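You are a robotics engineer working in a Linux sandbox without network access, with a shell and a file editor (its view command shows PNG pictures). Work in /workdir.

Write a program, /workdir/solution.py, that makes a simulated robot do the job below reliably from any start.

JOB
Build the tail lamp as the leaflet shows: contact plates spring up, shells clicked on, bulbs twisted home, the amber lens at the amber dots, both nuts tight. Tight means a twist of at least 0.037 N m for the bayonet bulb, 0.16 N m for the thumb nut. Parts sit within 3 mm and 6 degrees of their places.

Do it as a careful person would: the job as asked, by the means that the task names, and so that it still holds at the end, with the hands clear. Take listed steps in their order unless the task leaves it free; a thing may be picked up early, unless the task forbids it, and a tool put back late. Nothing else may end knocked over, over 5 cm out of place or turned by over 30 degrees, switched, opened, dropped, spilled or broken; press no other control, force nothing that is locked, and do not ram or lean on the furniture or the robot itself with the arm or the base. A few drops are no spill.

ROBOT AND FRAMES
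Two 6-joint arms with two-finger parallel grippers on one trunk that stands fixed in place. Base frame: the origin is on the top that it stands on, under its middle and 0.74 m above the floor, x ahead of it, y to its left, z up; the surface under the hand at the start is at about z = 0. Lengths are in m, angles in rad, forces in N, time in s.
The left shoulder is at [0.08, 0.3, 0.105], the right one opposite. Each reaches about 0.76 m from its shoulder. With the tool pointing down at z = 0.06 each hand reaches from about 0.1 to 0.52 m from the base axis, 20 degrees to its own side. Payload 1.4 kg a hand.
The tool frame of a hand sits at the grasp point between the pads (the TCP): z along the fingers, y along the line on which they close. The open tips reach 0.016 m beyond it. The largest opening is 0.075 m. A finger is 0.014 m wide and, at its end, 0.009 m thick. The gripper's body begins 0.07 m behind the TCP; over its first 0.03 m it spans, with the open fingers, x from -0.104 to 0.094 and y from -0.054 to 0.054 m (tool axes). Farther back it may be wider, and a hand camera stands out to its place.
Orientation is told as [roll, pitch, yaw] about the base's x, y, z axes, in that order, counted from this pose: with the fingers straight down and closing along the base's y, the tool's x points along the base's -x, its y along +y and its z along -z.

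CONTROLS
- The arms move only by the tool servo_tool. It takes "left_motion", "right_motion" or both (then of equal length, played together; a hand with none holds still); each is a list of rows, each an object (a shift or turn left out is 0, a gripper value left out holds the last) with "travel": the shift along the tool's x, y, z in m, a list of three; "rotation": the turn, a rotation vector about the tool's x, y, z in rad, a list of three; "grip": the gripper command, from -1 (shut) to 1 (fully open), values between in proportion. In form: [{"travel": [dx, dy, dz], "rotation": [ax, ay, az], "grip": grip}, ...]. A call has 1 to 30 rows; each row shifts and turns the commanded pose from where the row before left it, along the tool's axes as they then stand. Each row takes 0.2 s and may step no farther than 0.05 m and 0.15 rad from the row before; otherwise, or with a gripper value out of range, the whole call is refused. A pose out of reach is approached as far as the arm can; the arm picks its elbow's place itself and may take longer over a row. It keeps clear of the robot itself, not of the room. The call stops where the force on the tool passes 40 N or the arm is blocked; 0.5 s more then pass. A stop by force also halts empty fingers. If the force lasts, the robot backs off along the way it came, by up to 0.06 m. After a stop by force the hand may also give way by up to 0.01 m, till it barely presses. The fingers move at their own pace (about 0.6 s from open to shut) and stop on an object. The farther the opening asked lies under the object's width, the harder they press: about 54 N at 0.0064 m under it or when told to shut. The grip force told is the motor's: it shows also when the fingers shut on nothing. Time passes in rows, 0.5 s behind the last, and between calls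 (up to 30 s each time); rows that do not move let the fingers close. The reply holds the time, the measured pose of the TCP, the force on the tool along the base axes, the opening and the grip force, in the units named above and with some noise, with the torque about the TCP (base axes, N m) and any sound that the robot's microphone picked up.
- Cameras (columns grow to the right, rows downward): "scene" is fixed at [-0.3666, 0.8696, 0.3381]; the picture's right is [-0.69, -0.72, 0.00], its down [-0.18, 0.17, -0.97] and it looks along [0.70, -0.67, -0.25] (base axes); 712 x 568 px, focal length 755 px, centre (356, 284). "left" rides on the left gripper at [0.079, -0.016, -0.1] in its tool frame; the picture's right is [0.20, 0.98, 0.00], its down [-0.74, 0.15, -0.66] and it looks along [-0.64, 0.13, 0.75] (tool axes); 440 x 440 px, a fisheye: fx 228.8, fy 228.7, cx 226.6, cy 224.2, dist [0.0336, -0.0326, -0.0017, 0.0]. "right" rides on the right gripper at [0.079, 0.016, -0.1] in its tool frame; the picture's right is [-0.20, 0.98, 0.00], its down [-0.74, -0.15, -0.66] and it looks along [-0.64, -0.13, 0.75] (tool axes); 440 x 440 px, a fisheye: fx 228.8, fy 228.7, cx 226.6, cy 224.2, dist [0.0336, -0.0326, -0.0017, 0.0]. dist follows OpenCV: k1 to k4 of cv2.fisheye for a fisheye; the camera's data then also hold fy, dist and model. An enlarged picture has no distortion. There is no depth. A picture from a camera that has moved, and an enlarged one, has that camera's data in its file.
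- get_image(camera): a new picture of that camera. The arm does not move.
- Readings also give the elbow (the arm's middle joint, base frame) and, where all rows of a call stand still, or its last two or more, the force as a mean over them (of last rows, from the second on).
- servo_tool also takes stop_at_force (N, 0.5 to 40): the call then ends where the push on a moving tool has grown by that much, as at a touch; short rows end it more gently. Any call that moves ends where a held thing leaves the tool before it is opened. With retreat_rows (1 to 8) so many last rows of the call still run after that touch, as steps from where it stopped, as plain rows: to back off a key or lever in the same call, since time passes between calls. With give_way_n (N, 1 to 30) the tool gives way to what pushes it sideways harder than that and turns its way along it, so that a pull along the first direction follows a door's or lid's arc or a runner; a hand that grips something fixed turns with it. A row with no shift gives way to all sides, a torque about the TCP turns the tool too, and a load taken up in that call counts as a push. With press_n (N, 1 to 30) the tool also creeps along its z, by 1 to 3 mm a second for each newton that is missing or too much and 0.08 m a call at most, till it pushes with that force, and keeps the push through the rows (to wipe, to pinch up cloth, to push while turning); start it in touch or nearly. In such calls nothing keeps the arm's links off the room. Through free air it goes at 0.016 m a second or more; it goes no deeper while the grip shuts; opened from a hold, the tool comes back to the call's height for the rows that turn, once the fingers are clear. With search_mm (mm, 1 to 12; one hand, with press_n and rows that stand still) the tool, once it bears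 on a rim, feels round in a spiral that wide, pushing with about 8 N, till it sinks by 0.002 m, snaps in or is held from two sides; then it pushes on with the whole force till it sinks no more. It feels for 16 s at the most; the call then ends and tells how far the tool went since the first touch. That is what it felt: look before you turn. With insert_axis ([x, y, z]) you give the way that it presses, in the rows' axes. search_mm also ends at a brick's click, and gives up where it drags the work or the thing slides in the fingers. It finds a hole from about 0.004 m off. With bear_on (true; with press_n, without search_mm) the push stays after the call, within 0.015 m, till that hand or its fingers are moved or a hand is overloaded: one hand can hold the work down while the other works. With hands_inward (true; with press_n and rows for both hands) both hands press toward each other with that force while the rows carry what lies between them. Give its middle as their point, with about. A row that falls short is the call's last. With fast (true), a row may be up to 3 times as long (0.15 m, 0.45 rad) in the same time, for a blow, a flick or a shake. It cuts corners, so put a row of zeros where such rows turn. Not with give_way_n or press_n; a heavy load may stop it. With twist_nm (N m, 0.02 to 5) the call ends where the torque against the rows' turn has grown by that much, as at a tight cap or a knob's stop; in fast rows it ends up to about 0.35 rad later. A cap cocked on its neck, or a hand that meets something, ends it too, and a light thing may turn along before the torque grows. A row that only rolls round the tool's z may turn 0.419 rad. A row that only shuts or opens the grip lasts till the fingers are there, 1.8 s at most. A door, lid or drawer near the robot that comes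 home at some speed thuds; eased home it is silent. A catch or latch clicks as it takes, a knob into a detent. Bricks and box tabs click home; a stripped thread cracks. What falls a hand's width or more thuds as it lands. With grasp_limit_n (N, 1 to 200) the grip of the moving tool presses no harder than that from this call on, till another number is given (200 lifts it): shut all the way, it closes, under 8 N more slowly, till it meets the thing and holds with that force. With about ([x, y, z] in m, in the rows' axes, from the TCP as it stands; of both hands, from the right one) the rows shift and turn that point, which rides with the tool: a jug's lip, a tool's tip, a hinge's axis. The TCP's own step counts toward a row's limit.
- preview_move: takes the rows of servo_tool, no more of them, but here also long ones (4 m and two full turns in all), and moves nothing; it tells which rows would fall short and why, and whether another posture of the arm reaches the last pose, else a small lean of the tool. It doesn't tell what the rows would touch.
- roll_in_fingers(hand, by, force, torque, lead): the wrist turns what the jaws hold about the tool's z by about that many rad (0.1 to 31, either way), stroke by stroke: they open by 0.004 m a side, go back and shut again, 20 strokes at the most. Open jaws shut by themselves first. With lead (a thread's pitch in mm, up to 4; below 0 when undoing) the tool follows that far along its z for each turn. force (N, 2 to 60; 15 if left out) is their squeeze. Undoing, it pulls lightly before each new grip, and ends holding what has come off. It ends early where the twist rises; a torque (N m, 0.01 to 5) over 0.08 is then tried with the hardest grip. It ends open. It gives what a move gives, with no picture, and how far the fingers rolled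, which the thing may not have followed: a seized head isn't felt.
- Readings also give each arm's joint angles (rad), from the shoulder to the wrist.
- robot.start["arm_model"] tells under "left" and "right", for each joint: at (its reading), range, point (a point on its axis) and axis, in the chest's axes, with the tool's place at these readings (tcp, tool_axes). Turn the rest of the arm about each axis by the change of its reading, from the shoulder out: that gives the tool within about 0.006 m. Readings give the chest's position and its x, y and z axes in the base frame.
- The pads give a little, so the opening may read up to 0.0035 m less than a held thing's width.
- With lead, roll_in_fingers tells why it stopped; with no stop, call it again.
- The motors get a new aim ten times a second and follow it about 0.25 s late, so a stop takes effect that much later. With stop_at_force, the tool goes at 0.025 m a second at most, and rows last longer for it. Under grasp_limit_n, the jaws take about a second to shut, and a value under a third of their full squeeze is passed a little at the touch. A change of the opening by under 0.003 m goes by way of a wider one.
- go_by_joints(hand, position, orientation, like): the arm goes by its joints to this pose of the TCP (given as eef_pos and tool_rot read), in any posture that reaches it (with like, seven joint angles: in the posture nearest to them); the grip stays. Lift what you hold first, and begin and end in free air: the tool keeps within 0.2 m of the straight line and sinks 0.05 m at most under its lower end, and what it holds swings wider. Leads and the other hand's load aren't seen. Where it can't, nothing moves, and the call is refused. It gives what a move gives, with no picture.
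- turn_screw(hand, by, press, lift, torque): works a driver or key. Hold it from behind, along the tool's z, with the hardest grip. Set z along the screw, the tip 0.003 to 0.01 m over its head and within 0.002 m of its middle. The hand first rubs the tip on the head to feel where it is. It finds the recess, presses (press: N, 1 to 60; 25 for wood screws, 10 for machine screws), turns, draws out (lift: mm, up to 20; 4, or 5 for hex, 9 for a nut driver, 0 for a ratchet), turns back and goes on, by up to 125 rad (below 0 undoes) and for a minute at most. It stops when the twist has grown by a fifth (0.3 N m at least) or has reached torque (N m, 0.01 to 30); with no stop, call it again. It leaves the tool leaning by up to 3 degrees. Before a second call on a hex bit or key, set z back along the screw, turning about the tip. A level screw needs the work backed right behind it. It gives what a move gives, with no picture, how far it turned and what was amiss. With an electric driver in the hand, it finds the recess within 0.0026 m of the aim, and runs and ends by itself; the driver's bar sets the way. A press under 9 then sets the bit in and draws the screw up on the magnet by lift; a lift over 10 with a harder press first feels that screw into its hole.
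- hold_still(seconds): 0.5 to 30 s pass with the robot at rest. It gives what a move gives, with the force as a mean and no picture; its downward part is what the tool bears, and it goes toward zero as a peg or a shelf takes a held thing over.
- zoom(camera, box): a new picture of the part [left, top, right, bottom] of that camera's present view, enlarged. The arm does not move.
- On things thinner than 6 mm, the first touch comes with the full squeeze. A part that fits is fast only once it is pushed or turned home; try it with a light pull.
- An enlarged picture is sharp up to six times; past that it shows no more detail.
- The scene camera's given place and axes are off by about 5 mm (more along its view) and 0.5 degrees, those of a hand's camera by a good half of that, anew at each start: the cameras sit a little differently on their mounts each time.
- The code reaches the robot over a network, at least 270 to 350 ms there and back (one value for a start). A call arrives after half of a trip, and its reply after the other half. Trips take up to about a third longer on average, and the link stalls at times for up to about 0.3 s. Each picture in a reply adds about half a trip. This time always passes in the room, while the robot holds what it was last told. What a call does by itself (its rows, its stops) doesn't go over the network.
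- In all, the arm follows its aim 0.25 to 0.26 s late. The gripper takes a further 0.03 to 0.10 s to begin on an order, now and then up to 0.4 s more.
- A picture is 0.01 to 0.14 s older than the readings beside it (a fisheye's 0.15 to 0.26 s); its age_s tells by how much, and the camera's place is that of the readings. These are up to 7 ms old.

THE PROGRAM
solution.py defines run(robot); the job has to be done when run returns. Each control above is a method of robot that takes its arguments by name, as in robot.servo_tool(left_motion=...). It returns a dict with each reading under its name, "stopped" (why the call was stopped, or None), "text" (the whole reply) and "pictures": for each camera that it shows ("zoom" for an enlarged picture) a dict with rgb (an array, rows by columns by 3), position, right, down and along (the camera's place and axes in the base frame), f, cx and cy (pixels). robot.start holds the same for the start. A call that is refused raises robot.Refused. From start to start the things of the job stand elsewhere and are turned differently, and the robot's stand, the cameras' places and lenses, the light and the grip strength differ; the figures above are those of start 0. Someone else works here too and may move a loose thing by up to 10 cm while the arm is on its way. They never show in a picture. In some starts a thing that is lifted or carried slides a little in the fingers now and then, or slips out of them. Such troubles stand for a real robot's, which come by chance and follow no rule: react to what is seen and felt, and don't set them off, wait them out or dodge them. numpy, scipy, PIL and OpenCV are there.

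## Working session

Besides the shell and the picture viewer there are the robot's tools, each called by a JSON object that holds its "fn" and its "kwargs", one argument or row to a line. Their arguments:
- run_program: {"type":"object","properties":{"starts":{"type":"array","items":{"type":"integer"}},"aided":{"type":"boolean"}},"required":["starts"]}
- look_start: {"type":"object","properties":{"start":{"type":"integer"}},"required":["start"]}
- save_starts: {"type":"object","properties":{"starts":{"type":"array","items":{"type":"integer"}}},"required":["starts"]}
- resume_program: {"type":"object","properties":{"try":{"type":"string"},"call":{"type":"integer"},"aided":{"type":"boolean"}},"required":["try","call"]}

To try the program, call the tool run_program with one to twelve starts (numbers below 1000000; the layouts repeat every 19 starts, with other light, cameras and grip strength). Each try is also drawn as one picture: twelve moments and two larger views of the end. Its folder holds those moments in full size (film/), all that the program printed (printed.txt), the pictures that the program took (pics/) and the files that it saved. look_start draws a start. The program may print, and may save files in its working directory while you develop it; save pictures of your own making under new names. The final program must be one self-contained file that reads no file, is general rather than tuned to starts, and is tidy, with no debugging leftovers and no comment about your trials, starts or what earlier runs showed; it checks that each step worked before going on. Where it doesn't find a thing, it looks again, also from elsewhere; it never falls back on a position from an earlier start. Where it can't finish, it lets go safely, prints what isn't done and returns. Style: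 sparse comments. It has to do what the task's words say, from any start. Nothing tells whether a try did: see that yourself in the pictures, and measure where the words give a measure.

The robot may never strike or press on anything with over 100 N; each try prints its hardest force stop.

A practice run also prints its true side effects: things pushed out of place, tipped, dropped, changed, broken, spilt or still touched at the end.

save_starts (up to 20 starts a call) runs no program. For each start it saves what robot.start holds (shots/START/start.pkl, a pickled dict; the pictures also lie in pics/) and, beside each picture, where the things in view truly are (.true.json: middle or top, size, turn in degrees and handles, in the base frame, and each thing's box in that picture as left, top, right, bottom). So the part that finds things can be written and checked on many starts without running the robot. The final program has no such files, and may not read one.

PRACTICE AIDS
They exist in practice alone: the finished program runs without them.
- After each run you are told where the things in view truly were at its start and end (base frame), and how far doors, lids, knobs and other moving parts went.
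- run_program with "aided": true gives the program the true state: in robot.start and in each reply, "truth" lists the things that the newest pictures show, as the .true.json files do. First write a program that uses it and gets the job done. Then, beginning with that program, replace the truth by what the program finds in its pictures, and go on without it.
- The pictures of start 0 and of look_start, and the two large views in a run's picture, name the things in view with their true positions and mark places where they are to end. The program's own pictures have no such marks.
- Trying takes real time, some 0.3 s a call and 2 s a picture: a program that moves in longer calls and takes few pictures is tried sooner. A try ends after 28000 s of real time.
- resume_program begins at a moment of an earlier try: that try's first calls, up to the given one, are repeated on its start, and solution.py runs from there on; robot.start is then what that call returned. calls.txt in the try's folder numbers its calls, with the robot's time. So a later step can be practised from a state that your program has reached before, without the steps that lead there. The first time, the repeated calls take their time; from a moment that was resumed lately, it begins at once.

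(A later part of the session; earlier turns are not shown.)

```bash
cd /workdir && ls && wc -l src/*.py && cat src/l_handle.py src/m_fit.py
```

```text
__pycache__
dev
ev.sh
lg.sh
mk.sh
mont.py
old
pics
q.sh
runs
shots
solution.py
src
start0
tab.py
   100 src/a_base.py
   225 src/b_vision.py
   221 src/c_models.py
   101 src/d_kinds.py
    71 src/e_kin.py
    82 src/f_belief.py
   287 src/g_arm.py
   172 src/h_plan.py
   105 src/i_cell.py
   210 src/j_survey.py
   151 src/k_examine.py
   121 src/l_handle.py
   278 src/m_fit.py
    97 src/n_job.py
  2221 total


# ---------------------------------------------------------------- handling parts

# The least push (N) that the joints' friction does not account for.
TOUCH = 7


def above(arm, tool, height):
    """The pose over a tool pose at which the hand and its load are at a height."""
    return arm.belief.tool(arm.hand, arm.raised(tool, height, arm.body()))


def holds(arm, width):
    return arm.held is not None and abs(arm.opening + 1.5 * MM - width) < 4 * MM


def take(cell, thing, move, lift):
    arm, name = move.arm, thing.kind.name
    cell.engage(arm)
    thing.tried.append((arm.hand, (thing.pose @ move.hold).R))
    arm.travel(above(arm, thing.pose @ move.hold, thing.top + 0.015), move.opening)
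    if not sight_thing(arm, thing, 15 * MM) and not sight_thing(arm, thing, 35 * MM, 0.6):
        raise Failed(f"the {name} is not where it was")
    tool = thing.pose @ move.hold
    up = unit(EZ - tool.R[:, 1] * tool.R[2, 1])
    arm.line(tool.shifted(up * (10 * MM + max(thing.top - tool(EZ * 0.016)[2] - 0.015, 0))), step=8 * MM)
    if not sight_thing(arm, thing, 5 * MM):
        raise Failed(f"the {name} is not where it was")
    tool = thing.pose @ move.hold
    arm.line(tool.shifted(up * 5 * MM), tool, step=5 * MM)
    if norm(tool.minus(arm.tool)[:3]) > 1.5 * MM and arm.push < TOUCH:
        arm.line(tool)
    if arm.push >= TOUCH:
        arm.relax()
        arm.line(arm.tool.shifted(up * MM), free=False)
    arm.grip(0, grasp_limit_n=thing.kind.squeeze)
    arm.held, arm.grasp = thing, move.hold.inv
    if holds(arm, move.grasp.width):
        if not lift:
            return
        arm.line(arm.tool.shifted(EZ * 0.022), step=6 * MM)
        if sight_held(arm) and norm((arm.grasp @ move.hold).p) < 9 * MM:
            thing.tried = []
            return
        arm.line(tool.shifted(EZ * 2 * MM), step=6 * MM, free=False)
    arm.held, thing.pose = None, tool @ move.hold.inv
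    raise Failed(f"the fingers missed the {name}")


def let_go(arm, thing):
    """Opens the hand a little and lifts it clear of a thing."""
    arm.held = None
    arm.grip(min(arm.opening + 14 * MM, OPENING))
    arm.line(above(arm, arm.tool, thing.top + 0.012), step=8 * MM)


def lowest(thing, poses):
    return (poses.R[..., 2, :] @ np.vstack(thing.model.solids()).T).min(-1) + poses.p[..., 2]


def landing(arm, room, goals, costs=0.0):
    """The easiest of some poses to let the held thing go in, tipped if the hand has no room otherwise; or None."""
    thing, tips = arm.held, np.array([0, 8, -8, 16, -16, 24, -24, 32, -32])
    tips = tips[np.abs(tips) * DEG < np.arctan2(2 * thing.model.radius, thing.model.height) / 2]
    tipped = goals @ arm.grasp.inv @ stack([Pose(rot(EY * a * DEG)) for a in tips])[:, None] @ arm.grasp
    tipped.p[..., 2] += lowest(thing, goals) - lowest(thing, tipped)
    tools = (tipped @ arm.grasp.inv).shifted(EZ * 2 * MM)
    costs = costs + np.abs(tips)[:, None] + strain(arm, room, tools, arm.opening + 10 * MM, 0.018, -2 * MM)
    return tipped[np.unravel_index(np.argmin(costs), costs.shape)] if np.isfinite(costs.min()) else None


def put_down(arm, goal, hold):
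    """Sets the held thing down at a goal that was planned for a hold, from which it may since have swung."""
    thing, room = arm.held, arm.cell.room(arm.held)

    def tool(height):
        pose = landing(arm, room, stack([goal])) or goal @ hold @ arm.grasp
        return pose.shifted(EZ * (height + lowest(thing, goal) - lowest(thing, pose))) @ arm.grasp.inv
    arm.travel(tool(0.02))
    sight_held(arm, known=True)
    if lowest(thing, goal) > 3 * MM and not thing.upright:
        arm.line(tool(0.0), step=5 * MM)
    else:
        arm.line(tool(6 * MM), step=5 * MM)
        arm.press(3, 0.012)
    thing.pose, thing.sure = arm.tool @ arm.grasp, False
    let_go(arm, thing)


def put_aside(cell, arm):
    """Sets the held thing down at the handiest free place, upright if it is nearly so."""
    thing, room = arm.held, cell.room(arm.held)
    way = resting(thing.model, np.eye(3) if thing.upright else thing.pose.R)
    goals = [Pose(spin.R, spot) @ way for spot in cell.spots(room, thing) for spin in turns(12)]
    goal = goals and landing(arm, room, stack(goals), 5 * norm(stack(goals).p - thing.pose.p))
    if not goal:
        raise Failed(f"there is no place for the {thing.kind.name}")
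    put_down(arm, goal, arm.grasp.inv)


def recover(cell, thing, move, origin, seat):
    """After a mishap: leaves the hand empty and clear, and the thing to be looked at anew."""
    arm = move.arm
    if holds(arm, move.grasp.width):
        thing.pose = arm.tool @ arm.grasp
        if thing.partly_in(seat):
            return let_go(arm, thing)
    thing.sure = False
    for back in (False, True):
        if holds(arm, move.grasp.width) and (thing.kind is not CONTACT or sight_held(arm)):
            thing.pose = arm.tool @ arm.grasp
            with contextlib.suppress(Failed):
                return put_down(arm, origin, move.hold) if back else put_aside(cell, arm)
    if arm.held:
        thing.pose = Pose(p=flat(arm.tool(arm.grasp.p))) if thing.kind is not FRAME else arm.tool @ arm.grasp
        if holds(arm, move.grasp.width) and thing.kind is not CONTACT:
            arm.press(3, 0.06)
    let_go(arm, thing)




# ---------------------------------------------------------------- fitting a part into the lamp

class Fitter:
    """Sets the part in a hand into its place at y along the lamp."""
    SEARCHES = (3, 4, 5)

    def __init__(self, move, y):
        self.move, self.arm, self.cell, self.y = move, move.arm, move.arm.cell, y
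        self.thing, self.kind, self.fitting = self.arm.held, self.arm.held.kind, self.arm.held.kind.fitting
        self.spin, self.wary = Pose(self.cell.belief.lamp().R.T @ move.goal.R), False

    def place(self, height, state=None):
        return self.cell.belief.lamp(state) @ Pose(p=[0, self.y * MM, height])

    def tool(self, height, turn=0.0):
        """The tool's pose with the part's foot at a height over its place, turned clockwise."""
        return self.place(height) @ self.spin @ Pose(rot(-EZ * turn)) @ self.arm.grasp.inv

    @property
    def held(self):
        return self.arm.tool @ self.arm.grasp

    @property
    def height(self):
        return self.held.p[2]

    def heard(self, sound):
        return self.cell.sounds[-1:] == [sound]

    def close_view(self, view):
        return self.arm.zoom(self.held(np.vstack(self.thing.model.solids())), 9 * MM)

    def look(self):
        """Measures the lamp and the held part."""
        view = self.arm.look()
        self.arm.sight_lamp(view)
        if not sight_held(self.arm, self.close_view(view), known=True):
            raise Failed(f"the {self.kind.name} is not to be seen in the hand")

    def check_room(self):
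        """A part that has swung in the fingers makes the hand lean otherwise than was planned."""
        room, points, seat = self.cell.room(self.thing), hull(self.arm.opening), self.place(self.fitting.rest) @ self.spin
        tools = seat @ self.move.hold, seat @ self.arm.grasp.inv
        planned, now = (np.minimum(room.gaps(tool(points)), tool(points)[:, 2])[points[:, 2] < 0].min() for tool in tools)
        if now < min(planned - 4 * MM, 0):
            raise Failed(f"the {self.kind.name} has swung in the fingers")

    def approach(self, aside=0.0):
        arm, halts = self.arm, self.fitting.halts
        arm.travel(above(arm, self.tool(halts[0] - 0.01).shifted(-EX * aside), halts[0]))
        self.look()
        if halts[0] > self.fitting.rim + 0.025:
            arm.line(above(arm, self.tool(halts[0] - 4 * MM), 0))
        for height in halts[1:]:
            arm.line(self.tool(height), step=3 * MM)
            self.look()

    def line_up(self, aside=0.0):
        """To just over the rim, straight up first if the part is below it; when wary, till it is seen to be there."""
        arm, over = self.arm, self.tool(self.fitting.rim + 7 * MM)
        risen = Pose(over.R, flat(arm.tool.p) + EZ * over.p[2])
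        arm.line(*[risen] * int(arm.tool.p[2] < over.p[2] - 4 * MM), over, step=4 * MM)
        self.look()
        self.check_room()
        for again in range(3 * self.wary, -1, -1):
            arm.settle(self.tool(self.fitting.rim + (2.5 + 1.5 * self.wary) * MM) @ Pose(p=EY * aside))
            if again:
                self.look()
                if norm(flat(self.held.p - self.place(0).p)) < 0.7 * MM:
                    break
        self.cell.sounds.clear()
        self.thing.turned = 0.0

    def press(self):
        self.arm.press(self.fitting.push, self.fitting.rim - self.fitting.bears + 4 * MM)

    def enter(self, radius):
        """Presses the part down and feels round if it is stuck; tells whether it is in."""
        self.press()
        if self.height > self.fitting.inside:
            self.arm.seek(8, radius)
            sight_held(self.arm)
            return self.height < self.fitting.inside + 0.5 * MM
        return True

    def fasten(self):
        return True

    def sits_well(self):
        """Looks at a part that has been let go; only one that is plainly seen amiss is not believed to be in."""
        self.arm.sight_lamp()
        if not sight_thing(self.arm, self.thing, 5 * MM, askew=True):
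            return True
        error = self.thing.pose.p - self.place(self.fitting.rest).p
        return norm(error[:2]) < 3.5 * MM and error[2] < 4.5 * MM and angle(self.thing.pose.z, EZ) < 4 * DEG

    def give_up(self):
        raise Failed(f"the {self.kind.name} does not go into its place")

    def run(self, partly_in):
        if not partly_in:
            self.approach()
        for radius in self.SEARCHES:
            if not partly_in:
                self.line_up()
            if self.enter(radius):
                break
            partly_in, self.wary = False, self.kind is not THUMB
        else:
            self.give_up()
        fast = False
        with contextlib.suppress(Failed):
            fast = self.fasten()
        self.thing.pose = Pose(self.held.R, self.place(self.height).p)
        let_go(self.arm, self.thing)
        if fast and self.sits_well():
            self.thing.seat, self.thing.pose = self.y, self.place(self.fitting.rest) @ self.spin
        else:
            self.thing.setbacks += 1


class ShellFitter(Fitter):
    """A shell is on once it has clicked."""
    SEARCHES = (4, 6, 6, 6)

    def enter(self, radius):
        self.press()
        if not self.heard("snap"):
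            self.arm.seek(self.fitting.push, radius)
        if not self.heard("snap") and self.height < self.fitting.inside:
            self.arm.press(22)
        return self.heard("snap")

    def sits_well(self):
        return self.heard("snap")

    def give_up(self):
        """A plate that sits askew keeps the shell off, so it is set anew."""
        for thing in self.cell.things:
            if thing.kind is CONTACT and thing.seat == self.y:
                thing.seat, thing.sure = None, False
        super().give_up()


class BezelFitter(Fitter):
    """The bezel fits closely round the lenses and tips in the fingers where it catches, so it is pressed lightly
    and swayed. Once it is well down it is not lifted again, for it would take the lenses along."""
    SEARCHES = (4, 5, 6, 4, 7)

    def close_view(self, view):
        return view

    def approach(self, aside=0.09):
        super().approach(aside)

    def ends(self):
        return np.sort(self.held(np.outer(STUDS, EY) * MM)[:, 2])

    def enter(self, radius):
        arm, stalls = self.arm, 0
        for _ in range(10):
            before = self.ends()[1]
            arm.press(self.fitting.push, 6 * MM, radius * MM * (stalls > 0))
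            with contextlib.suppress(Failed):
                self.look()
            low, high = self.ends()
            stalls = stalls + 1 if before - high < 5 * MM else 0
            if high < self.fitting.inside or stalls and self.fasten():
                break
            if (high - low > 0.018 or stalls > 2) and not self.thing.partly_in(self.place(0)):
                return False
            arm.line(arm.tool.shifted(flat(self.place(0).p - self.held.p)), free=False)
        return True

    def fasten(self):
        return self.ends()[1] < STUD.height - 4 * MM

    def give_up(self):
        """A lens that sits askew keeps the bezel off, so the lenses are set anew."""
        for thing in self.cell.things:
            if thing.model is LENS:
                thing.seat = None
        super().give_up()


class TwistFitter(Fitter):
    """Turns a part home once it is in. Its mark is what it goes on, at a height, with the kind of part round that."""
    MARK = None

    def close_view(self, view):
        arm, (mark, height, kind) = self.arm, self.MARK
        view = arm.zoom(np.vstack([self.held(np.vstack(self.thing.model.solids())),
                                   self.place(height)(np.vstack(mark.solids()))]), 5 * MM)
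        under = min((thing for thing in self.cell.things if thing.kind is kind and thing.seat is not None),
                    key=lambda thing: abs(thing.seat - self.y), default=None)
        arm.calibrate(arm.unblocked(view, under), mark, lambda state: self.place(height, state), 20)
        return view

    def turn(self, level, start, end, sink=0.0, **options):
        """Turns the hand about the part, sinking on the way; tells at which angle a twist stopped it, if one did."""
        angles = np.linspace(start, end, int(abs(end - start) / 0.135) + 2)
        tools = [self.tool(height, turn) for height, turn in zip(np.linspace(level, level - sink, len(angles)), angles)]
        if self.arm.trace(tools[1:], **options):
            return angles[np.argmax([np.trace(tool.R @ self.arm.tool.R.T) for tool in tools])]
        return None

    def foot(self, turned):
        """The height to which the part has sunk when it has been turned so far."""
        return max(self.fitting.bears - self.kind.twist.pitch * turned / (2 * np.pi), self.fitting.rest)

    def fasten(self):
        """Turns stroke by stroke till a fresh grip meets the twist at once, then on till the fingers slip."""
        arm, thing, twist, width = self.arm, self.thing, self.kind.twist, self.move.grasp.width
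        reach = min(self.move.stroke, twist.least + 50 * DEG)
        extra = np.clip(self.height - self.foot(thing.turned), -2 * MM, 1.5 * MM)
        arm.grasp = arm.tool.inv @ self.place(self.foot(thing.turned) + extra) @ self.spin
        for stroke in range(int(twist.most / reach) + 4):
            level, push = self.foot(thing.turned), {} if stroke else arm.pushing(self.fitting.push)
            stop = self.turn(level + extra, 0, reach, level - self.foot(thing.turned + reach) + 0.5 * MM,
                             free=False, twist_nm=twist.torque, **push)
            if stop is not None and stop < 30 * DEG and thing.turned > twist.least:
                self.turn(self.height, stop, stop + 15 * DEG, free=False)
                arm.relax()
                return True
            end = reach if stop is None else stop
            thing.turned += end
            if stroke == 0:
                extra = np.clip(self.height - self.foot(thing.turned), -2 * MM, 1.5 * MM)
            arm.grasp = self.move.hold.inv
            self.turn(self.foot(thing.turned) + extra, end, 0, grip=width + 9 * MM)
            arm.grip(0, grasp_limit_n=self.kind.squeeze)
            if not holds(arm, width):
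                break
        return False

    def sits_well(self):
        return True


class BulbFitter(TwistFitter):
    MARK = SHELL, SOCKET.fitting.rest, SOCKET

    def fasten(self):
        """Clicks the shell back on if the twist has freed it."""
        tight = super().fasten()
        for force in (10, 20):
            if self.heard("pop"):
                self.arm.press(force)
        return tight and not self.heard("pop")


class NutFitter(TwistFitter):
    """The nut is first set on the stud's tip beside its hole, which tells how far it is from the camera.
    Then it is set down at spots round the stud's middle till it sinks below the tip."""
    MARK = STUD, 0.0, FRAME
    SEARCHES = (1.4, 2.4)

    def line_up(self, aside=5 * MM):
        arm = self.arm
        super().line_up(aside)
        self.press()
        sight = arm.belief.camera(arm.hand, arm.q).p - self.held.p
        rise = np.clip(STUD.height - 0.5 * MM - self.height, -2 * MM, 5 * MM)
        arm.grasp = arm.tool.inv @ self.held.shifted(sight * rise / sight[2])

    def enter(self, radius):
        for offset in np.vstack([np.zeros(3), spokes(7)[np.arange(7) * 3 % 7] * radius * MM]):
            if self.height > self.fitting.inside:
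                self.arm.settle(self.tool(self.fitting.rim + 2 * MM).shifted(offset))
            self.press()
            if self.height < self.fitting.inside:
                return True
        return False


FITTERS = {SHELL: ShellFitter, BULB: BulbFitter, BEZEL: BezelFitter, NUT: NutFitter}
```

```bash
cd /workdir && cat src/n_job.py src/j_survey.py src/k_examine.py
```

```text
# ---------------------------------------------------------------- the job

def empty_places(cell, kind):
    return [y for y in kind.places if not any(thing.kind is kind and thing.seat == y for thing in cell.things)]


def choose(cell, kind):
    """The next part and its place: the farthest place and the nearest part, but others after a setback."""
    empty = empty_places(cell, kind)
    alike = sorted((thing for thing in cell.things if thing.seat is None and thing.kind.shade == kind.shade
                    and (thing.kind is kind or not thing.sure)), key=lambda thing: (thing.kind is not kind, -thing.votes))
    if not alike:
        return None, None
    loose = [thing for thing in alike[:len(empty)] if thing.kind is alike[0].kind and thing.votes >= 0.5 * alike[0].votes]
    for thing, y in itertools.product(loose, empty):
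        if norm(flat(thing.middle - cell.seat(kind, y).p)) < 0.03:
            return thing, y
    empty.sort(key=lambda y: -norm(cell.seat(kind, y).p - np.mean([thing.middle for thing in loose], 0)))
    thing = min(loose, key=lambda thing: norm(thing.middle - cell.seat(kind, empty[0]).p) - 0.1 * thing.sure
                + thing.setbacks // 2)
    return thing, empty[thing.setbacks // 2 % len(empty)]


def find_move(cell, thing, seat):
    """Plans the next move. With none, what is in the way is looked at, and later less room is asked for."""
    room = cell.room(thing)
    spots = cell.spots(room, thing)
    for _ in range(1 + min(thing.setbacks, 5)):
        move = plan(cell.arms, room, thing, seat, spots)
        if np.isfinite(move.cost):
            return move
        room.field += 2.5 * MM
    thing.sure = False
    for other in cell.things[:]:
        near = min(norm(flat(other.middle - place)) for place in (thing.middle, seat.p)) < 0.08
        if near and other is not thing and not other.sure and not cell.is_spurious(other):
            examine(cell, other)
    raise Failed(f"the {thing.kind.name} cannot be reached")


def advance(cell, thing, y):
    """Takes a part across the table toward its place, or fits it."""
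    floor, seat = lowest(thing, thing.pose), cell.seat(thing.kind, y)
    origin = thing.pose = thing.pose.shifted(-EZ * floor * (floor < 4 * MM))
    partly_in, move = thing.partly_in(seat), find_move(cell, thing, seat)
    try:
        take(cell, thing, move, not partly_in)
        if move.final:
            FITTERS.get(thing.model, Fitter)(move, y).run(partly_in)
        else:
            put_down(move.arm, move.goal, move.hold)
    except Failed:
        recover(cell, thing, move, origin, seat)
        raise


def work_on(cell, kind):
    thing, y = choose(cell, kind)
    if thing is None:
        return survey(cell)
    try:
        return advance(cell, thing, y) if thing.sure else examine(cell, thing)
    except Failed:
        thing.setbacks += 1
        raise


def build(cell):
    """Works on the first step of the leaflet that is not done, till all are or one has used up its tries."""
    tries, trouble = Counter(), None
    while kind := next((kind for kind in KINDS if empty_places(cell, kind)), None):
        tries[kind.name] += 1
        if tries[kind.name] > 10 + 10 * len(kind.places):
            raise trouble or Failed(f"no {kind.name} could be fitted")
        try:
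            work_on(cell, kind)
        except Failed as error:
            trouble = error


def run(robot):
    cell = Cell(robot)
    try:
        for arm in cell.arms:
            arm.sight_fingers(arm.view(robot.start["pictures"][arm.hand]))
        survey(cell, first=True)
        build(cell)
    except Failed as error:
        print("Stopped:", error)
    for arm in cell.arms:
        if not arm.parked:
            with contextlib.suppress(Failed):
                cell.park(arm)
    undone = [f"{len(empty_places(cell, kind))} x {kind.name}" for kind in KINDS if empty_places(cell, kind)]
    print("Not done: " + ", ".join(undone) if undone else "The tail lamp is built.")
# ---------------------------------------------------------------- surveying the table

TINT = np.array([[1 / 3, 1 / 3, 1 / 3], [-1, 0, 1], [-0.5, 1, -0.5]])
COARSE = GROUND[::2, ::2]

# The least and greatest width (mm) of a blob of each shade, and the height of its middle.
BLOBS = dict(amber=(35, 80, 30), red=(35, 80, 30), white=(35, 80, 30), slate=(22, 52, 20), brass=(7, 32, 9), dark=(13, 36, 5))
Blob = namedtuple("Blob", "shade place width")

# Swing and posture (degrees) of the left arm from which its camera looks down on the table.
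NEAR, MID, FAR = (-10, 99, 96, 0, 0), (-8, 82, 96, 15, 100), (12, 68, 96, -14, -105)
INNER = [(0, *MID), (-30, *MID), (-60, *MID), (-45, *FAR), (-15, *FAR), (-55, *NEAR), (-5, *NEAR)]
OUTER = [(15, *FAR), (45, *FAR), (75, *FAR), (85, *MID), (55, *MID), (25, *MID), (45, *NEAR)]


def disc(size):
    return cv2.getStructuringElement(cv2.MORPH_ELLIPSE, (int(size) | 1,) * 2)


def table_colour(views):
    ground = COARSE[::2, ::2].reshape(-1, 3)
    ground = ground[(np.abs(ground[:, 0] - 0.3) < 0.2) & (np.abs(ground[:, 1]) < 0.45)]
    colours = []
    for view in views:
        u = view.pixels(ground)
        colours.append(sample(view.log, u[view.shows(u) & (norm(ground - view.pose.p) < 0.45)]))
    return np.median(np.vstack(colours) @ TINT.T, 0)


def shades(view, table):
    """Masks of the colours that tell things apart, by lightness, blueness and greenness beyond the table's."""
    tints = np.float32(view.log @ TINT.T - table)
    light, blue, green = cv2.split(tints)
    _, soft_blue, soft_green = cv2.split(cv2.GaussianBlur(tints, (0, 0), 1.2))
    amber = (blue < -1.1) & (green > 0)
    return dict(amber=amber, red=green < -0.3, brass=(green > 0.09) & (blue < -0.22) & ~amber,
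                white=(soft_blue > 0.12) & (soft_blue < 0.29) & (light > -0.25),
                slate=(blue > 0.27) & (blue < 0.6) & (green < 0) & (light > -1),
                dark=(light < -0.75) & (blue > -0.35), jig=blue > 0.6,
                grey=(soft_blue > 0.07) & (soft_blue < 0.3) & (light > -0.9) & (light < 0.1),
                wood=(soft_blue < -0.2) & (np.abs(soft_green) < 0.09),
                table=(soft_blue > -0.15) & (soft_blue < 0.09) & (np.abs(soft_green) < 0.05) & (light > -0.75))


def blobs(view, masks):
    found = []
    for shade, (least, most, z) in BLOBS.items():
        mask = cv2.morphologyEx(np.uint8(masks[shade] & (view.hidden == 0)), cv2.MORPH_CLOSE, disc(5 if shade == "dark" else 3))
        _, _, boxes, centres = cv2.connectedComponentsWithStats(cv2.morphologyEx(mask, cv2.MORPH_OPEN, disc(3)))
        for (x, y, w, h, area), centre in zip(boxes[1:], centres[1:]):
            place = view.on_plane(centre, z * MM)
            size = 1 / view.scale(place) / MM
            width = 2 * np.sqrt(area / np.pi) * size
            if least < width < most and max(w, h) * size < 1.4 * most and norm(place - view.pose.p) < 0.5:
                found.append(Blob(shade, place, width))
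    return found


def from_above(view, images, z):
    """Images of a view laid on the coarse ground grid at a height; zero where the view does not show it."""
    u = view.pixels(COARSE + EZ * z)
    shown = view.shows(u) & (norm(COARSE - view.pose.p) < 0.55)
    return np.array([sample(np.float32(image), u) * shown for image in images])


def best_rectangle(evidence, half):
    """Where a rectangle holds most evidence and its surroundings least: a score and its pose."""
    along = steps(np.hypot(*half) + 0.015, 2 * Room.CELL)
    grid, tries = np.dstack(np.meshgrid(along, along)), []
    for yaw in np.arange(-90, 90, 4) * DEG:
        outside = (np.abs(grid @ rot(EZ * yaw)[:2, :2]) - half).max(-1)
        kernel = np.float32(np.where(outside < 0, 1, -1.0 * (outside < 0.015)))
        score = cv2.filter2D(np.float32(evidence), -1, kernel, borderType=cv2.BORDER_CONSTANT) / (outside < 0).sum()
        tries.append((score.max(), Pose(rot(EZ * yaw), COARSE.reshape(-1, 3)[score.argmax()])))
    return max(tries, key=lambda t: t[0])


def visit(cell, arm, stations):
    """Pictures from those stations that lie within the span of the work."""
    side, views = np.sign(arm.link.base[1]), []
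    low, high = cell.span()
    for station in stations:
        q = np.radians(station) * [side, 1, 1, 1, side, side]
        _, tip, points, axes = arm.link.chain(q)
        ends = np.array([tip, points[4] + 0.06 * axes[4]])[:, 1]
        if station in INNER or (ends.min() - 0.06 > low and ends.max() < high):
            if not views and arm.tool.p[2] < 0.11:
                arm.travel(cell.belief.tool(arm.hand, q), OPENING)
            else:
                arm.follow(np.linspace(arm.q, q, 30))
            views.append((arm, arm.look()))
    return views


def find_lamp(cell, views):
    """Finds the blue jig, calibrates both arms on it and tells its ends apart by the amber dots."""
    belief = cell.belief
    maps = []
    for arm, view in views:
        masks = shades(view, arm.table)
        maps.append(from_above(arm.unblocked(view), [np.where(masks["jig"], 1, np.where(masks["dark"], 0.3, -1))], 8 * MM)[0])
    bluest = np.argsort([-(evidence > 0.5).sum() for evidence in maps])[:4]
    _, pose, first = max(((*best_rectangle(maps[i], (0.052, 0.165)), views[i][1]) for i in bluest), key=lambda t: t[0])
    belief.x[:3] = *pose.p[:2], unrot(pose.R)[2]

    def worth(arm, view):
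        return len(in_picture(arm.unblocked(view), LAMP, belief.lamp())[0]) / norm(view.pose.p - belief.lamp().p)
    sighted = []
    for arm, view in sorted(views, key=lambda pair: -worth(*pair) - 1e4 * (pair[1] is first)):
        belief.forget(arm.hand, np.ones(6))
        if worth(arm, view) > 300 and arm.sight_lamp(view, 50):
            sighted.append((arm, view))
    for hand in HANDS:
        belief.forget(hand, np.ones(6))
    if len(sighted) < 2:
        raise Failed("the lamp's back is not to be seen")
    dots = np.array([[(x, k * 108, 16) for x in (-18, 18)] for k in (1, -1)]) * MM
    warmth = []
    for arm, view in sighted:
        view = arm.unblocked(view)
        u = view.pixels(belief.lamp()(dots))
        warmth.append(np.where(view.shows(u), sample(view.log, u) @ TINT[1], np.nan))
    belief.x[2] += np.pi * np.argmin(np.nanmedian(np.array(warmth).transpose(1, 0, 2).reshape(2, -1), 1))


def map_ground(cell, bare, wood):
    """Boards are low; anything wide is taken to be as high as a carton and to rise behind, as the leaflet does."""
    bare, wood = (cv2.resize(np.uint8(mask), Room.SHAPE[::-1], interpolation=cv2.INTER_NEAREST) for mask in (bare, wood))
    _, labels, boxes, _ = cv2.connectedComponentsWithStats(cv2.morphologyEx(bare, cv2.MORPH_OPEN, disc(5)), connectivity=4)
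    cell.bare = labels == 1 + np.argmax(boxes[1:, 4])
    taken = ~cell.bare & ~Room.under(cell.belief.lamp()(block((-60, -175, 0), (60, 175, 0)))) & (GROUND[..., 0] > 0.13)
    wide = cv2.morphologyEx(np.uint8(taken), cv2.MORPH_OPEN, disc(0.095 / Room.CELL))
    for _ in range(7):
        wide = cv2.dilate(wide, np.ones((3, 3))) & taken
    cell.fixtures = np.float32(np.where(wide, 0.135 + Room.CELL * np.cumsum(wide, 1), 0.01 * wood))


def likely_kind(shade, width):
    return THUMB if shade == "brass" and width > 19.5 else next(kind for kind in KINDS if kind.shade == shade)


def plausible(cell, shade, place):
    """Whether a blob may be a loose part rather than a bit of the robot, the lamp or the surroundings."""
    x, y, _ = np.abs(cell.belief.lamp().inv(place))
    low, high = cell.span()
    on_lamp = x < 0.036 and y < 0.146 and (shade == "dark" or min(abs(y - 0.108), y, abs(y - 0.066)) < 0.012 and x < 0.024)
    on_robot = any(Room.under(corners)[Room.index(place)] for corners in cell.robot_parts)
    return not (on_lamp or on_robot) and place[0] > 0.02 and low < place[1] < high and cell.fixtures[Room.index(place)] < 0.1


def note_blobs(cell, found, seen):
    """Adds a thing for each cluster of blobs that no bigger thing accounts for."""
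    clusters = []
    for blob in found:
        near = [c for c in clusters if c[0].shade == blob.shade and norm(np.median([b.place for b in c], 0) - blob.place) < 0.024]
        (near[0] if near else clusters.append([]) or clusters[-1]).append(blob)
    for cluster in sorted(clusters, key=lambda c: (list(BLOBS).index(c[0].shade), -len(c))):
        shade, place = cluster[0].shade, flat(np.median([blob.place for blob in cluster], 0))
        row, column = Room.index(place)
        votes = len(cluster) / (seen[row // 2, column // 2] + 1)
        covered = any(np.min(norm(flat(thing.points - place))) < 0.012 or norm(flat(thing.middle - place)) < 0.03
                      if thing.kind is not FRAME else (np.abs(thing.pose.inv(place))[:2] < (0.045, 0.15)).all()
                      for thing in cell.things)
        if votes > 0.2 and not covered and plausible(cell, shade, place):
            cell.things.append(Thing(likely_kind(shade, np.median([blob.width for blob in cluster])), Pose(p=place), votes))


def note_bezel(cell, views, evidence):
    low, high = cell.span()
    evidence = evidence * (cell.fixtures[::2, ::2] < 0.05) * (COARSE[..., 0] > 0.1) * (COARSE[..., 1] > low) * (COARSE[..., 1] < high)
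    for _ in range(3):
        _, pose = best_rectangle(evidence, (0.029, 0.138))
        evidence[Room.under(pose(block((-40, -150, 0), (40, 150, 0))))[::2, ::2]] = 0
        pose = pose.shifted(EZ * 0.014)
        shown = sorted(views, key=lambda view: -len(in_picture(view, BEZEL, pose)[0]) / norm(view.pose.p - pose.p))
        for view in shown[:3]:
            fit = locate(view, BEZEL, pose, spread([0.02, 0.02, 0.008], [2 * DEG, 2 * DEG, 6 * DEG]), 0.035, 0.01, 6 * DEG)
            if fit.share > 0.55 and fit.count > 100:
                cell.things.append(Thing(FRAME, fit.pose, 1.0))
                return


def survey(cell, first=False):
    """Looks over the whole table with both hands, maps it and notes every loose thing anew."""
    views = []
    for stations in (INNER, OUTER):
        for arm in cell.arms:
            if not first:
                cell.engage(arm)
            views += visit(cell, arm, stations)
        if first and stations is INNER:
            for arm in cell.arms:
                arm.table = table_colour([arm.unblocked(view) for owner, view in views if owner is arm])
            find_lamp(cell, views)
    cell.things = [thing for thing in cell.things if thing.seat is not None]
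    sums, found, clear = 0, [], []
    for arm, view in views:
        masks = shades(view, arm.table)
        clear.append(arm.unblocked(view))
        found += blobs(clear[-1], masks)
        sums += np.vstack([from_above(clear[-1], [masks["table"], masks["wood"], masks["grey"] | True], 0),
                           from_above(clear[-1], [masks["grey"] - 0.5 * masks["table"]], 0.017)])
    table, wood, seen, grey = sums
    if first:
        map_ground(cell, table > 0.35 * seen, wood > 0.5 * seen)
    if not any(thing.kind is FRAME for thing in cell.things):
        note_bezel(cell, clear, grey / np.maximum(seen, 2))
    note_blobs(cell, found, seen)


# ---------------------------------------------------------------- recognising a part from close by

def plate_guesses(view, dark, place):
    """The poses that put three of a contact plate's rivets on copper spots and explain its black disc best."""
    size = view.scale(place) * MM
    inside = cv2.morphologyEx(np.uint8(dark & (view.hidden == 0)), cv2.MORPH_OPEN, disc(1.5 * size))
    inside = cv2.erode(cv2.dilate(inside, disc(9 * size)), disc(11 * size))
    warmth = (view.smooth[..., 0] - view.smooth[..., 2]) * inside
    copper = cv2.GaussianBlur(warmth, (0, 0), 1.2 * size) - cv2.GaussianBlur(warmth, (0, 0), 2.6 * size)
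    spots = np.argwhere((copper == cv2.dilate(copper, disc(6 * size))) & (copper > 0.5))[:, ::-1]
    spots = spots[norm(spots - view.pixels(place)) < 18 * size]
    spots = spots[np.argsort(-copper[spots[:, 1], spots[:, 0]])[:6]]
    if len(spots) < 3:
        return []
    frame = turn_onto(EZ, place - view.pose.p)
    rays = view.rays(spots) @ frame
    seen = np.array(list(itertools.combinations(rays[:, :2] / rays[:, 2:], 3)))
    triples = np.array(list(itertools.permutations(PLATE.rivets * MM + EZ, 3)))
    affine = np.linalg.solve(triples[:, None], seen).reshape(-1, 3, 2)
    _, stretch, axes = np.linalg.svd(affine[:, :2].transpose(0, 2, 1))
    distance = 1 / stretch[:, :1]
    slant = axes[:, 1] * np.sqrt(1 - (stretch[:, 1:] * distance) ** 2 + 1e-9)
    xy = np.concatenate([np.dstack([affine[:, :2] * distance[..., None], k * slant]) for k in (-1, 1)])
    R = frame @ np.dstack([xy[:, 0], xy[:, 1], np.cross(xy[:, 0], xy[:, 1])])
    face = view.pose.p + np.tile(np.c_[affine[:, 2] * distance, distance], (2, 1)) @ frame.T
    up = R[..., 2] @ frame[:, 2] < 0
    poses = Pose(R, face - R[..., 2] * 4 * MM * up[:, None])

    def seen_at(image, points, origins):
        return sample(np.float32(image), view.pixels(points * MM @ R.transpose(0, 2, 1) + origins[:, None])).mean(1)
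    score = (2 * seen_at(np.clip(copper / copper.max() * 2, -1, 1), PLATE.rivets, face) + seen_at(dark, spokes(24) * 12, face)
             - seen_at(dark, spokes(24) * 16, poses.p + R[..., 2] * 2 * MM) - (np.abs(face[:, 2] - 0.012) > 0.03))
    guesses = []
    for i in np.argsort(-score)[:80]:
        if len(guesses) < 14 and all(norm(poses[i].minus(other)[3:]) > 10 * DEG for other in guesses):
            guesses.append(poses[i])
    return guesses + [Pose(turn_onto(pose.z, EZ) @ pose.R, pose.p) for pose in guesses if pose.z[2] > 0.8][:3]


def round_guesses(view, kind, place, floors):
    """The poses in which a turned part may stand or lie, at some heights, where a blob of its colour is seen."""
    lying = [spin.R @ rot(EY * kind.lying * DEG) for spin in turns(24)]
    poses = [resting(kind.model, R).shifted(EZ * floor) for R in [np.eye(3), rot(EX * np.pi)] + lying for floor in floors]
    coloured = EZ * 9 * MM if kind is LIGHT else kind.model.middle
    return [pose.shifted(flat(view.on_plane(view.pixels(place), pose(coloured)[2]) - pose(coloured))) for pose in poses]


def merit(fit):
    return fit.count * (1.5 - 0.5 / max(fit.share, 0.01)) * (1.25 if fit.pose.z[2] > 0.7 else 1)


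def recognise(view, table, blob, floors):
    """The kind and the fit that explain a close view of a blob best."""
    size = view.scale(blob.place) * MM
    if blob.shade == CONTACT.shade:
        guesses = plate_guesses(view, shades(view, table)["dark"], blob.place)
        for _ in range(2):
            fits = [(CONTACT, fit_edges([view], PLATE, pose, spread(8 * MM, 10 * DEG), 1.5 * size)) for pose in guesses]
            guesses = [fit.pose for _, fit in sorted(fits, key=lambda pair: -merit(pair[1]))[:6]]
    else:
        guesses = [(kind, pose) for kind in KINDS if kind.shade == blob.shade
                   for pose in round_guesses(view, kind, blob.place, floors)]
        scores = [slide_edges(view, kind.model, pose, 9 * size, 0.6 * size)[1] + (pose.z[2] > 0.9) for kind, pose in guesses]
        fits = []
        for kind, pose in [guesses[i] for i in np.argsort(scores)[::-1][:6]]:
            sway = 1 * DEG + 6 * DEG * EZ * (abs(pose.z[2]) < 0.9)
            fits.append((kind, locate(view, kind.model, pose, spread([0.01, 0.01, 0.004], sway), 0.01, 0.012)))
    return max(fits, key=lambda pair: merit(pair[1]), default=(None, Fit(None, 0.0, 0, None)))


def sight_thing(arm, thing, across, least=0.42, askew=False):
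    """Looks closely at a thing that lies where it is believed, give or take across, and corrects its pose."""
    view = arm.unblocked(arm.look() if thing.kind is FRAME else arm.zoom(thing.points, across + 4 * MM), thing)
    doubt = arm.belief.doubt(arm.belief.slopes(arm.hand, view.q, lambda x: thing.pose))
    tilt = (0.5 if thing.pose.z[2] > 0.999 and not askew else 3) * DEG
    spin = (0.5 if isinstance(thing.model, Round) and thing.upright else 6) * DEG
    doubt += np.diag([across, across, max((3 if askew else 1.5) * MM, across / 6), tilt, tilt, spin]) ** 2
    fit = locate(view, thing.model, thing.pose, np.linalg.inv(doubt), across, 2 * np.sqrt(doubt[2, 2]))
    if fit.share > least:
        thing.pose = fit.pose
    return fit.share > least


def sight_held(arm, view=None, known=False):
    """Measures how the held thing sits in the fingers, between which it may have slid or swung; a globe also rolls."""
    thing = arm.held
    thing.pose = arm.tool @ arm.grasp
    view = arm.unblocked(view or (arm.look() if thing.kind is FRAME else arm.zoom(thing.points, 9 * MM)), thing)
    tool, pinch, rolls = arm.belief.tool(arm.hand, view.q), Pose(p=EZ * 9 * MM), thing.kind is LIGHT

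    def fit(turn, slide, swing, across, deep):
        pose, tilt = tool @ pinch @ Pose(rot(np.radians(turn))) @ pinch.inv @ arm.grasp, swing if rolls else 1 * DEG
        at_pinch = np.kron(np.eye(2), tool.R.T)
        at_pinch[:3, 3:] = tool.R.T @ np.cross(tool(pinch.p) - pose.p, np.eye(3))
        prior = at_pinch.T @ spread([slide, 0.7 * MM, slide], [tilt, swing, tilt]) @ at_pinch
        return locate(view, thing.model, pose, prior, across, deep)
    best = fit(np.zeros(3), (1 if known else 2.5) * MM, (1.5 if known else 2.5) * DEG, 4 * MM, 4 * MM)
    if best.share < 0.6 or thing.kind is FRAME:
        swings = [0, -5, 5, -10, 10, -18, 18] + [-28, 28, -40, 40] * (thing.kind is not FRAME)
        for turn in [EY * a for a in swings] + [(a, b, 0) for a in (-8, 8, -16, 16) for b in (0, -12, 12)] * rolls:
            other = fit(turn, 5 * MM, 4 * DEG, 10 * MM, 5 * MM * (not any(turn)))
            if other.count > 1.1 * best.count and other.share > best.share:
                best = other
    if best.share > 0.35:
        arm.grasp, thing.pose = tool.inv @ best.pose, best.pose
    return best.share > 0.35


def unclaimed_blobs(cell, arm, view, thing):
    """Blobs of a thing's colour near where it was that are no other thing's, the nearest first."""
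    def claimed(blob):
        gap = min(norm(flat(blob.place - thing.middle)), 0.03)
        return any(norm(flat(blob.place - other.middle)) < gap for other in cell.things
                   if other.kind.shade == blob.shade and other is not thing)
    found = [blob for blob in blobs(view, shades(view, arm.table)) if blob.shade == thing.kind.shade
             and norm(blob.place - thing.middle) < 0.14 and plausible(cell, blob.shade, blob.place) and not claimed(blob)]
    return sorted(found, key=lambda blob: norm(blob.place - thing.middle))


def on_jig(cell, place):
    return (np.abs(cell.belief.lamp().inv(place)[:2]) < (0.065, 0.18)).all()


def examine(cell, thing):
    """Looks at a thing, from several sides if need be, till its kind and pose are sure; forgets it if they are not."""
    used, thing.sure = [], False
    for _ in range(3 if thing.votes > 0.4 else 1):
        arm, tool = cell.viewpoint(thing.middle, 0.08, used)
        cell.engage(arm)
        used.append(tool(arm.belief.mounts[arm.hand].p))
        with contextlib.suppress(Failed):
            arm.travel(tool, OPENING)
        if thing.kind is FRAME:
            thing.sure = sight_thing(arm, thing, 0.03, 0.55)
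        else:
            found = unclaimed_blobs(cell, arm, arm.unblocked(arm.look(), thing), thing)[:2]
            if thing.kind is CONTACT and on_jig(cell, thing.middle):
                found.insert(0, Blob(CONTACT.shade, flat(thing.middle) + EZ * 0.024, 0.0))
            for blob in found:
                view = arm.zoom(blob.place[None], np.hypot(thing.model.radius, thing.model.height / 2) + 0.012)
                floors = (0.004, 0.017, 0.032) if on_jig(cell, blob.place) else (0,)
                kind, fit = recognise(arm.unblocked(view, thing), arm.table, blob, floors)
                if fit.share > 0.5:
                    thing.kind, thing.pose, thing.sure = kind, fit.pose, True
                    break
        if thing.sure:
            if angle(thing.pose.z, EZ) < 6 * DEG:
                thing.pose.R = turn_onto(thing.pose.z, EZ) @ thing.pose.R
            thing.votes = 1.0
            return
    cell.things.remove(thing)
```

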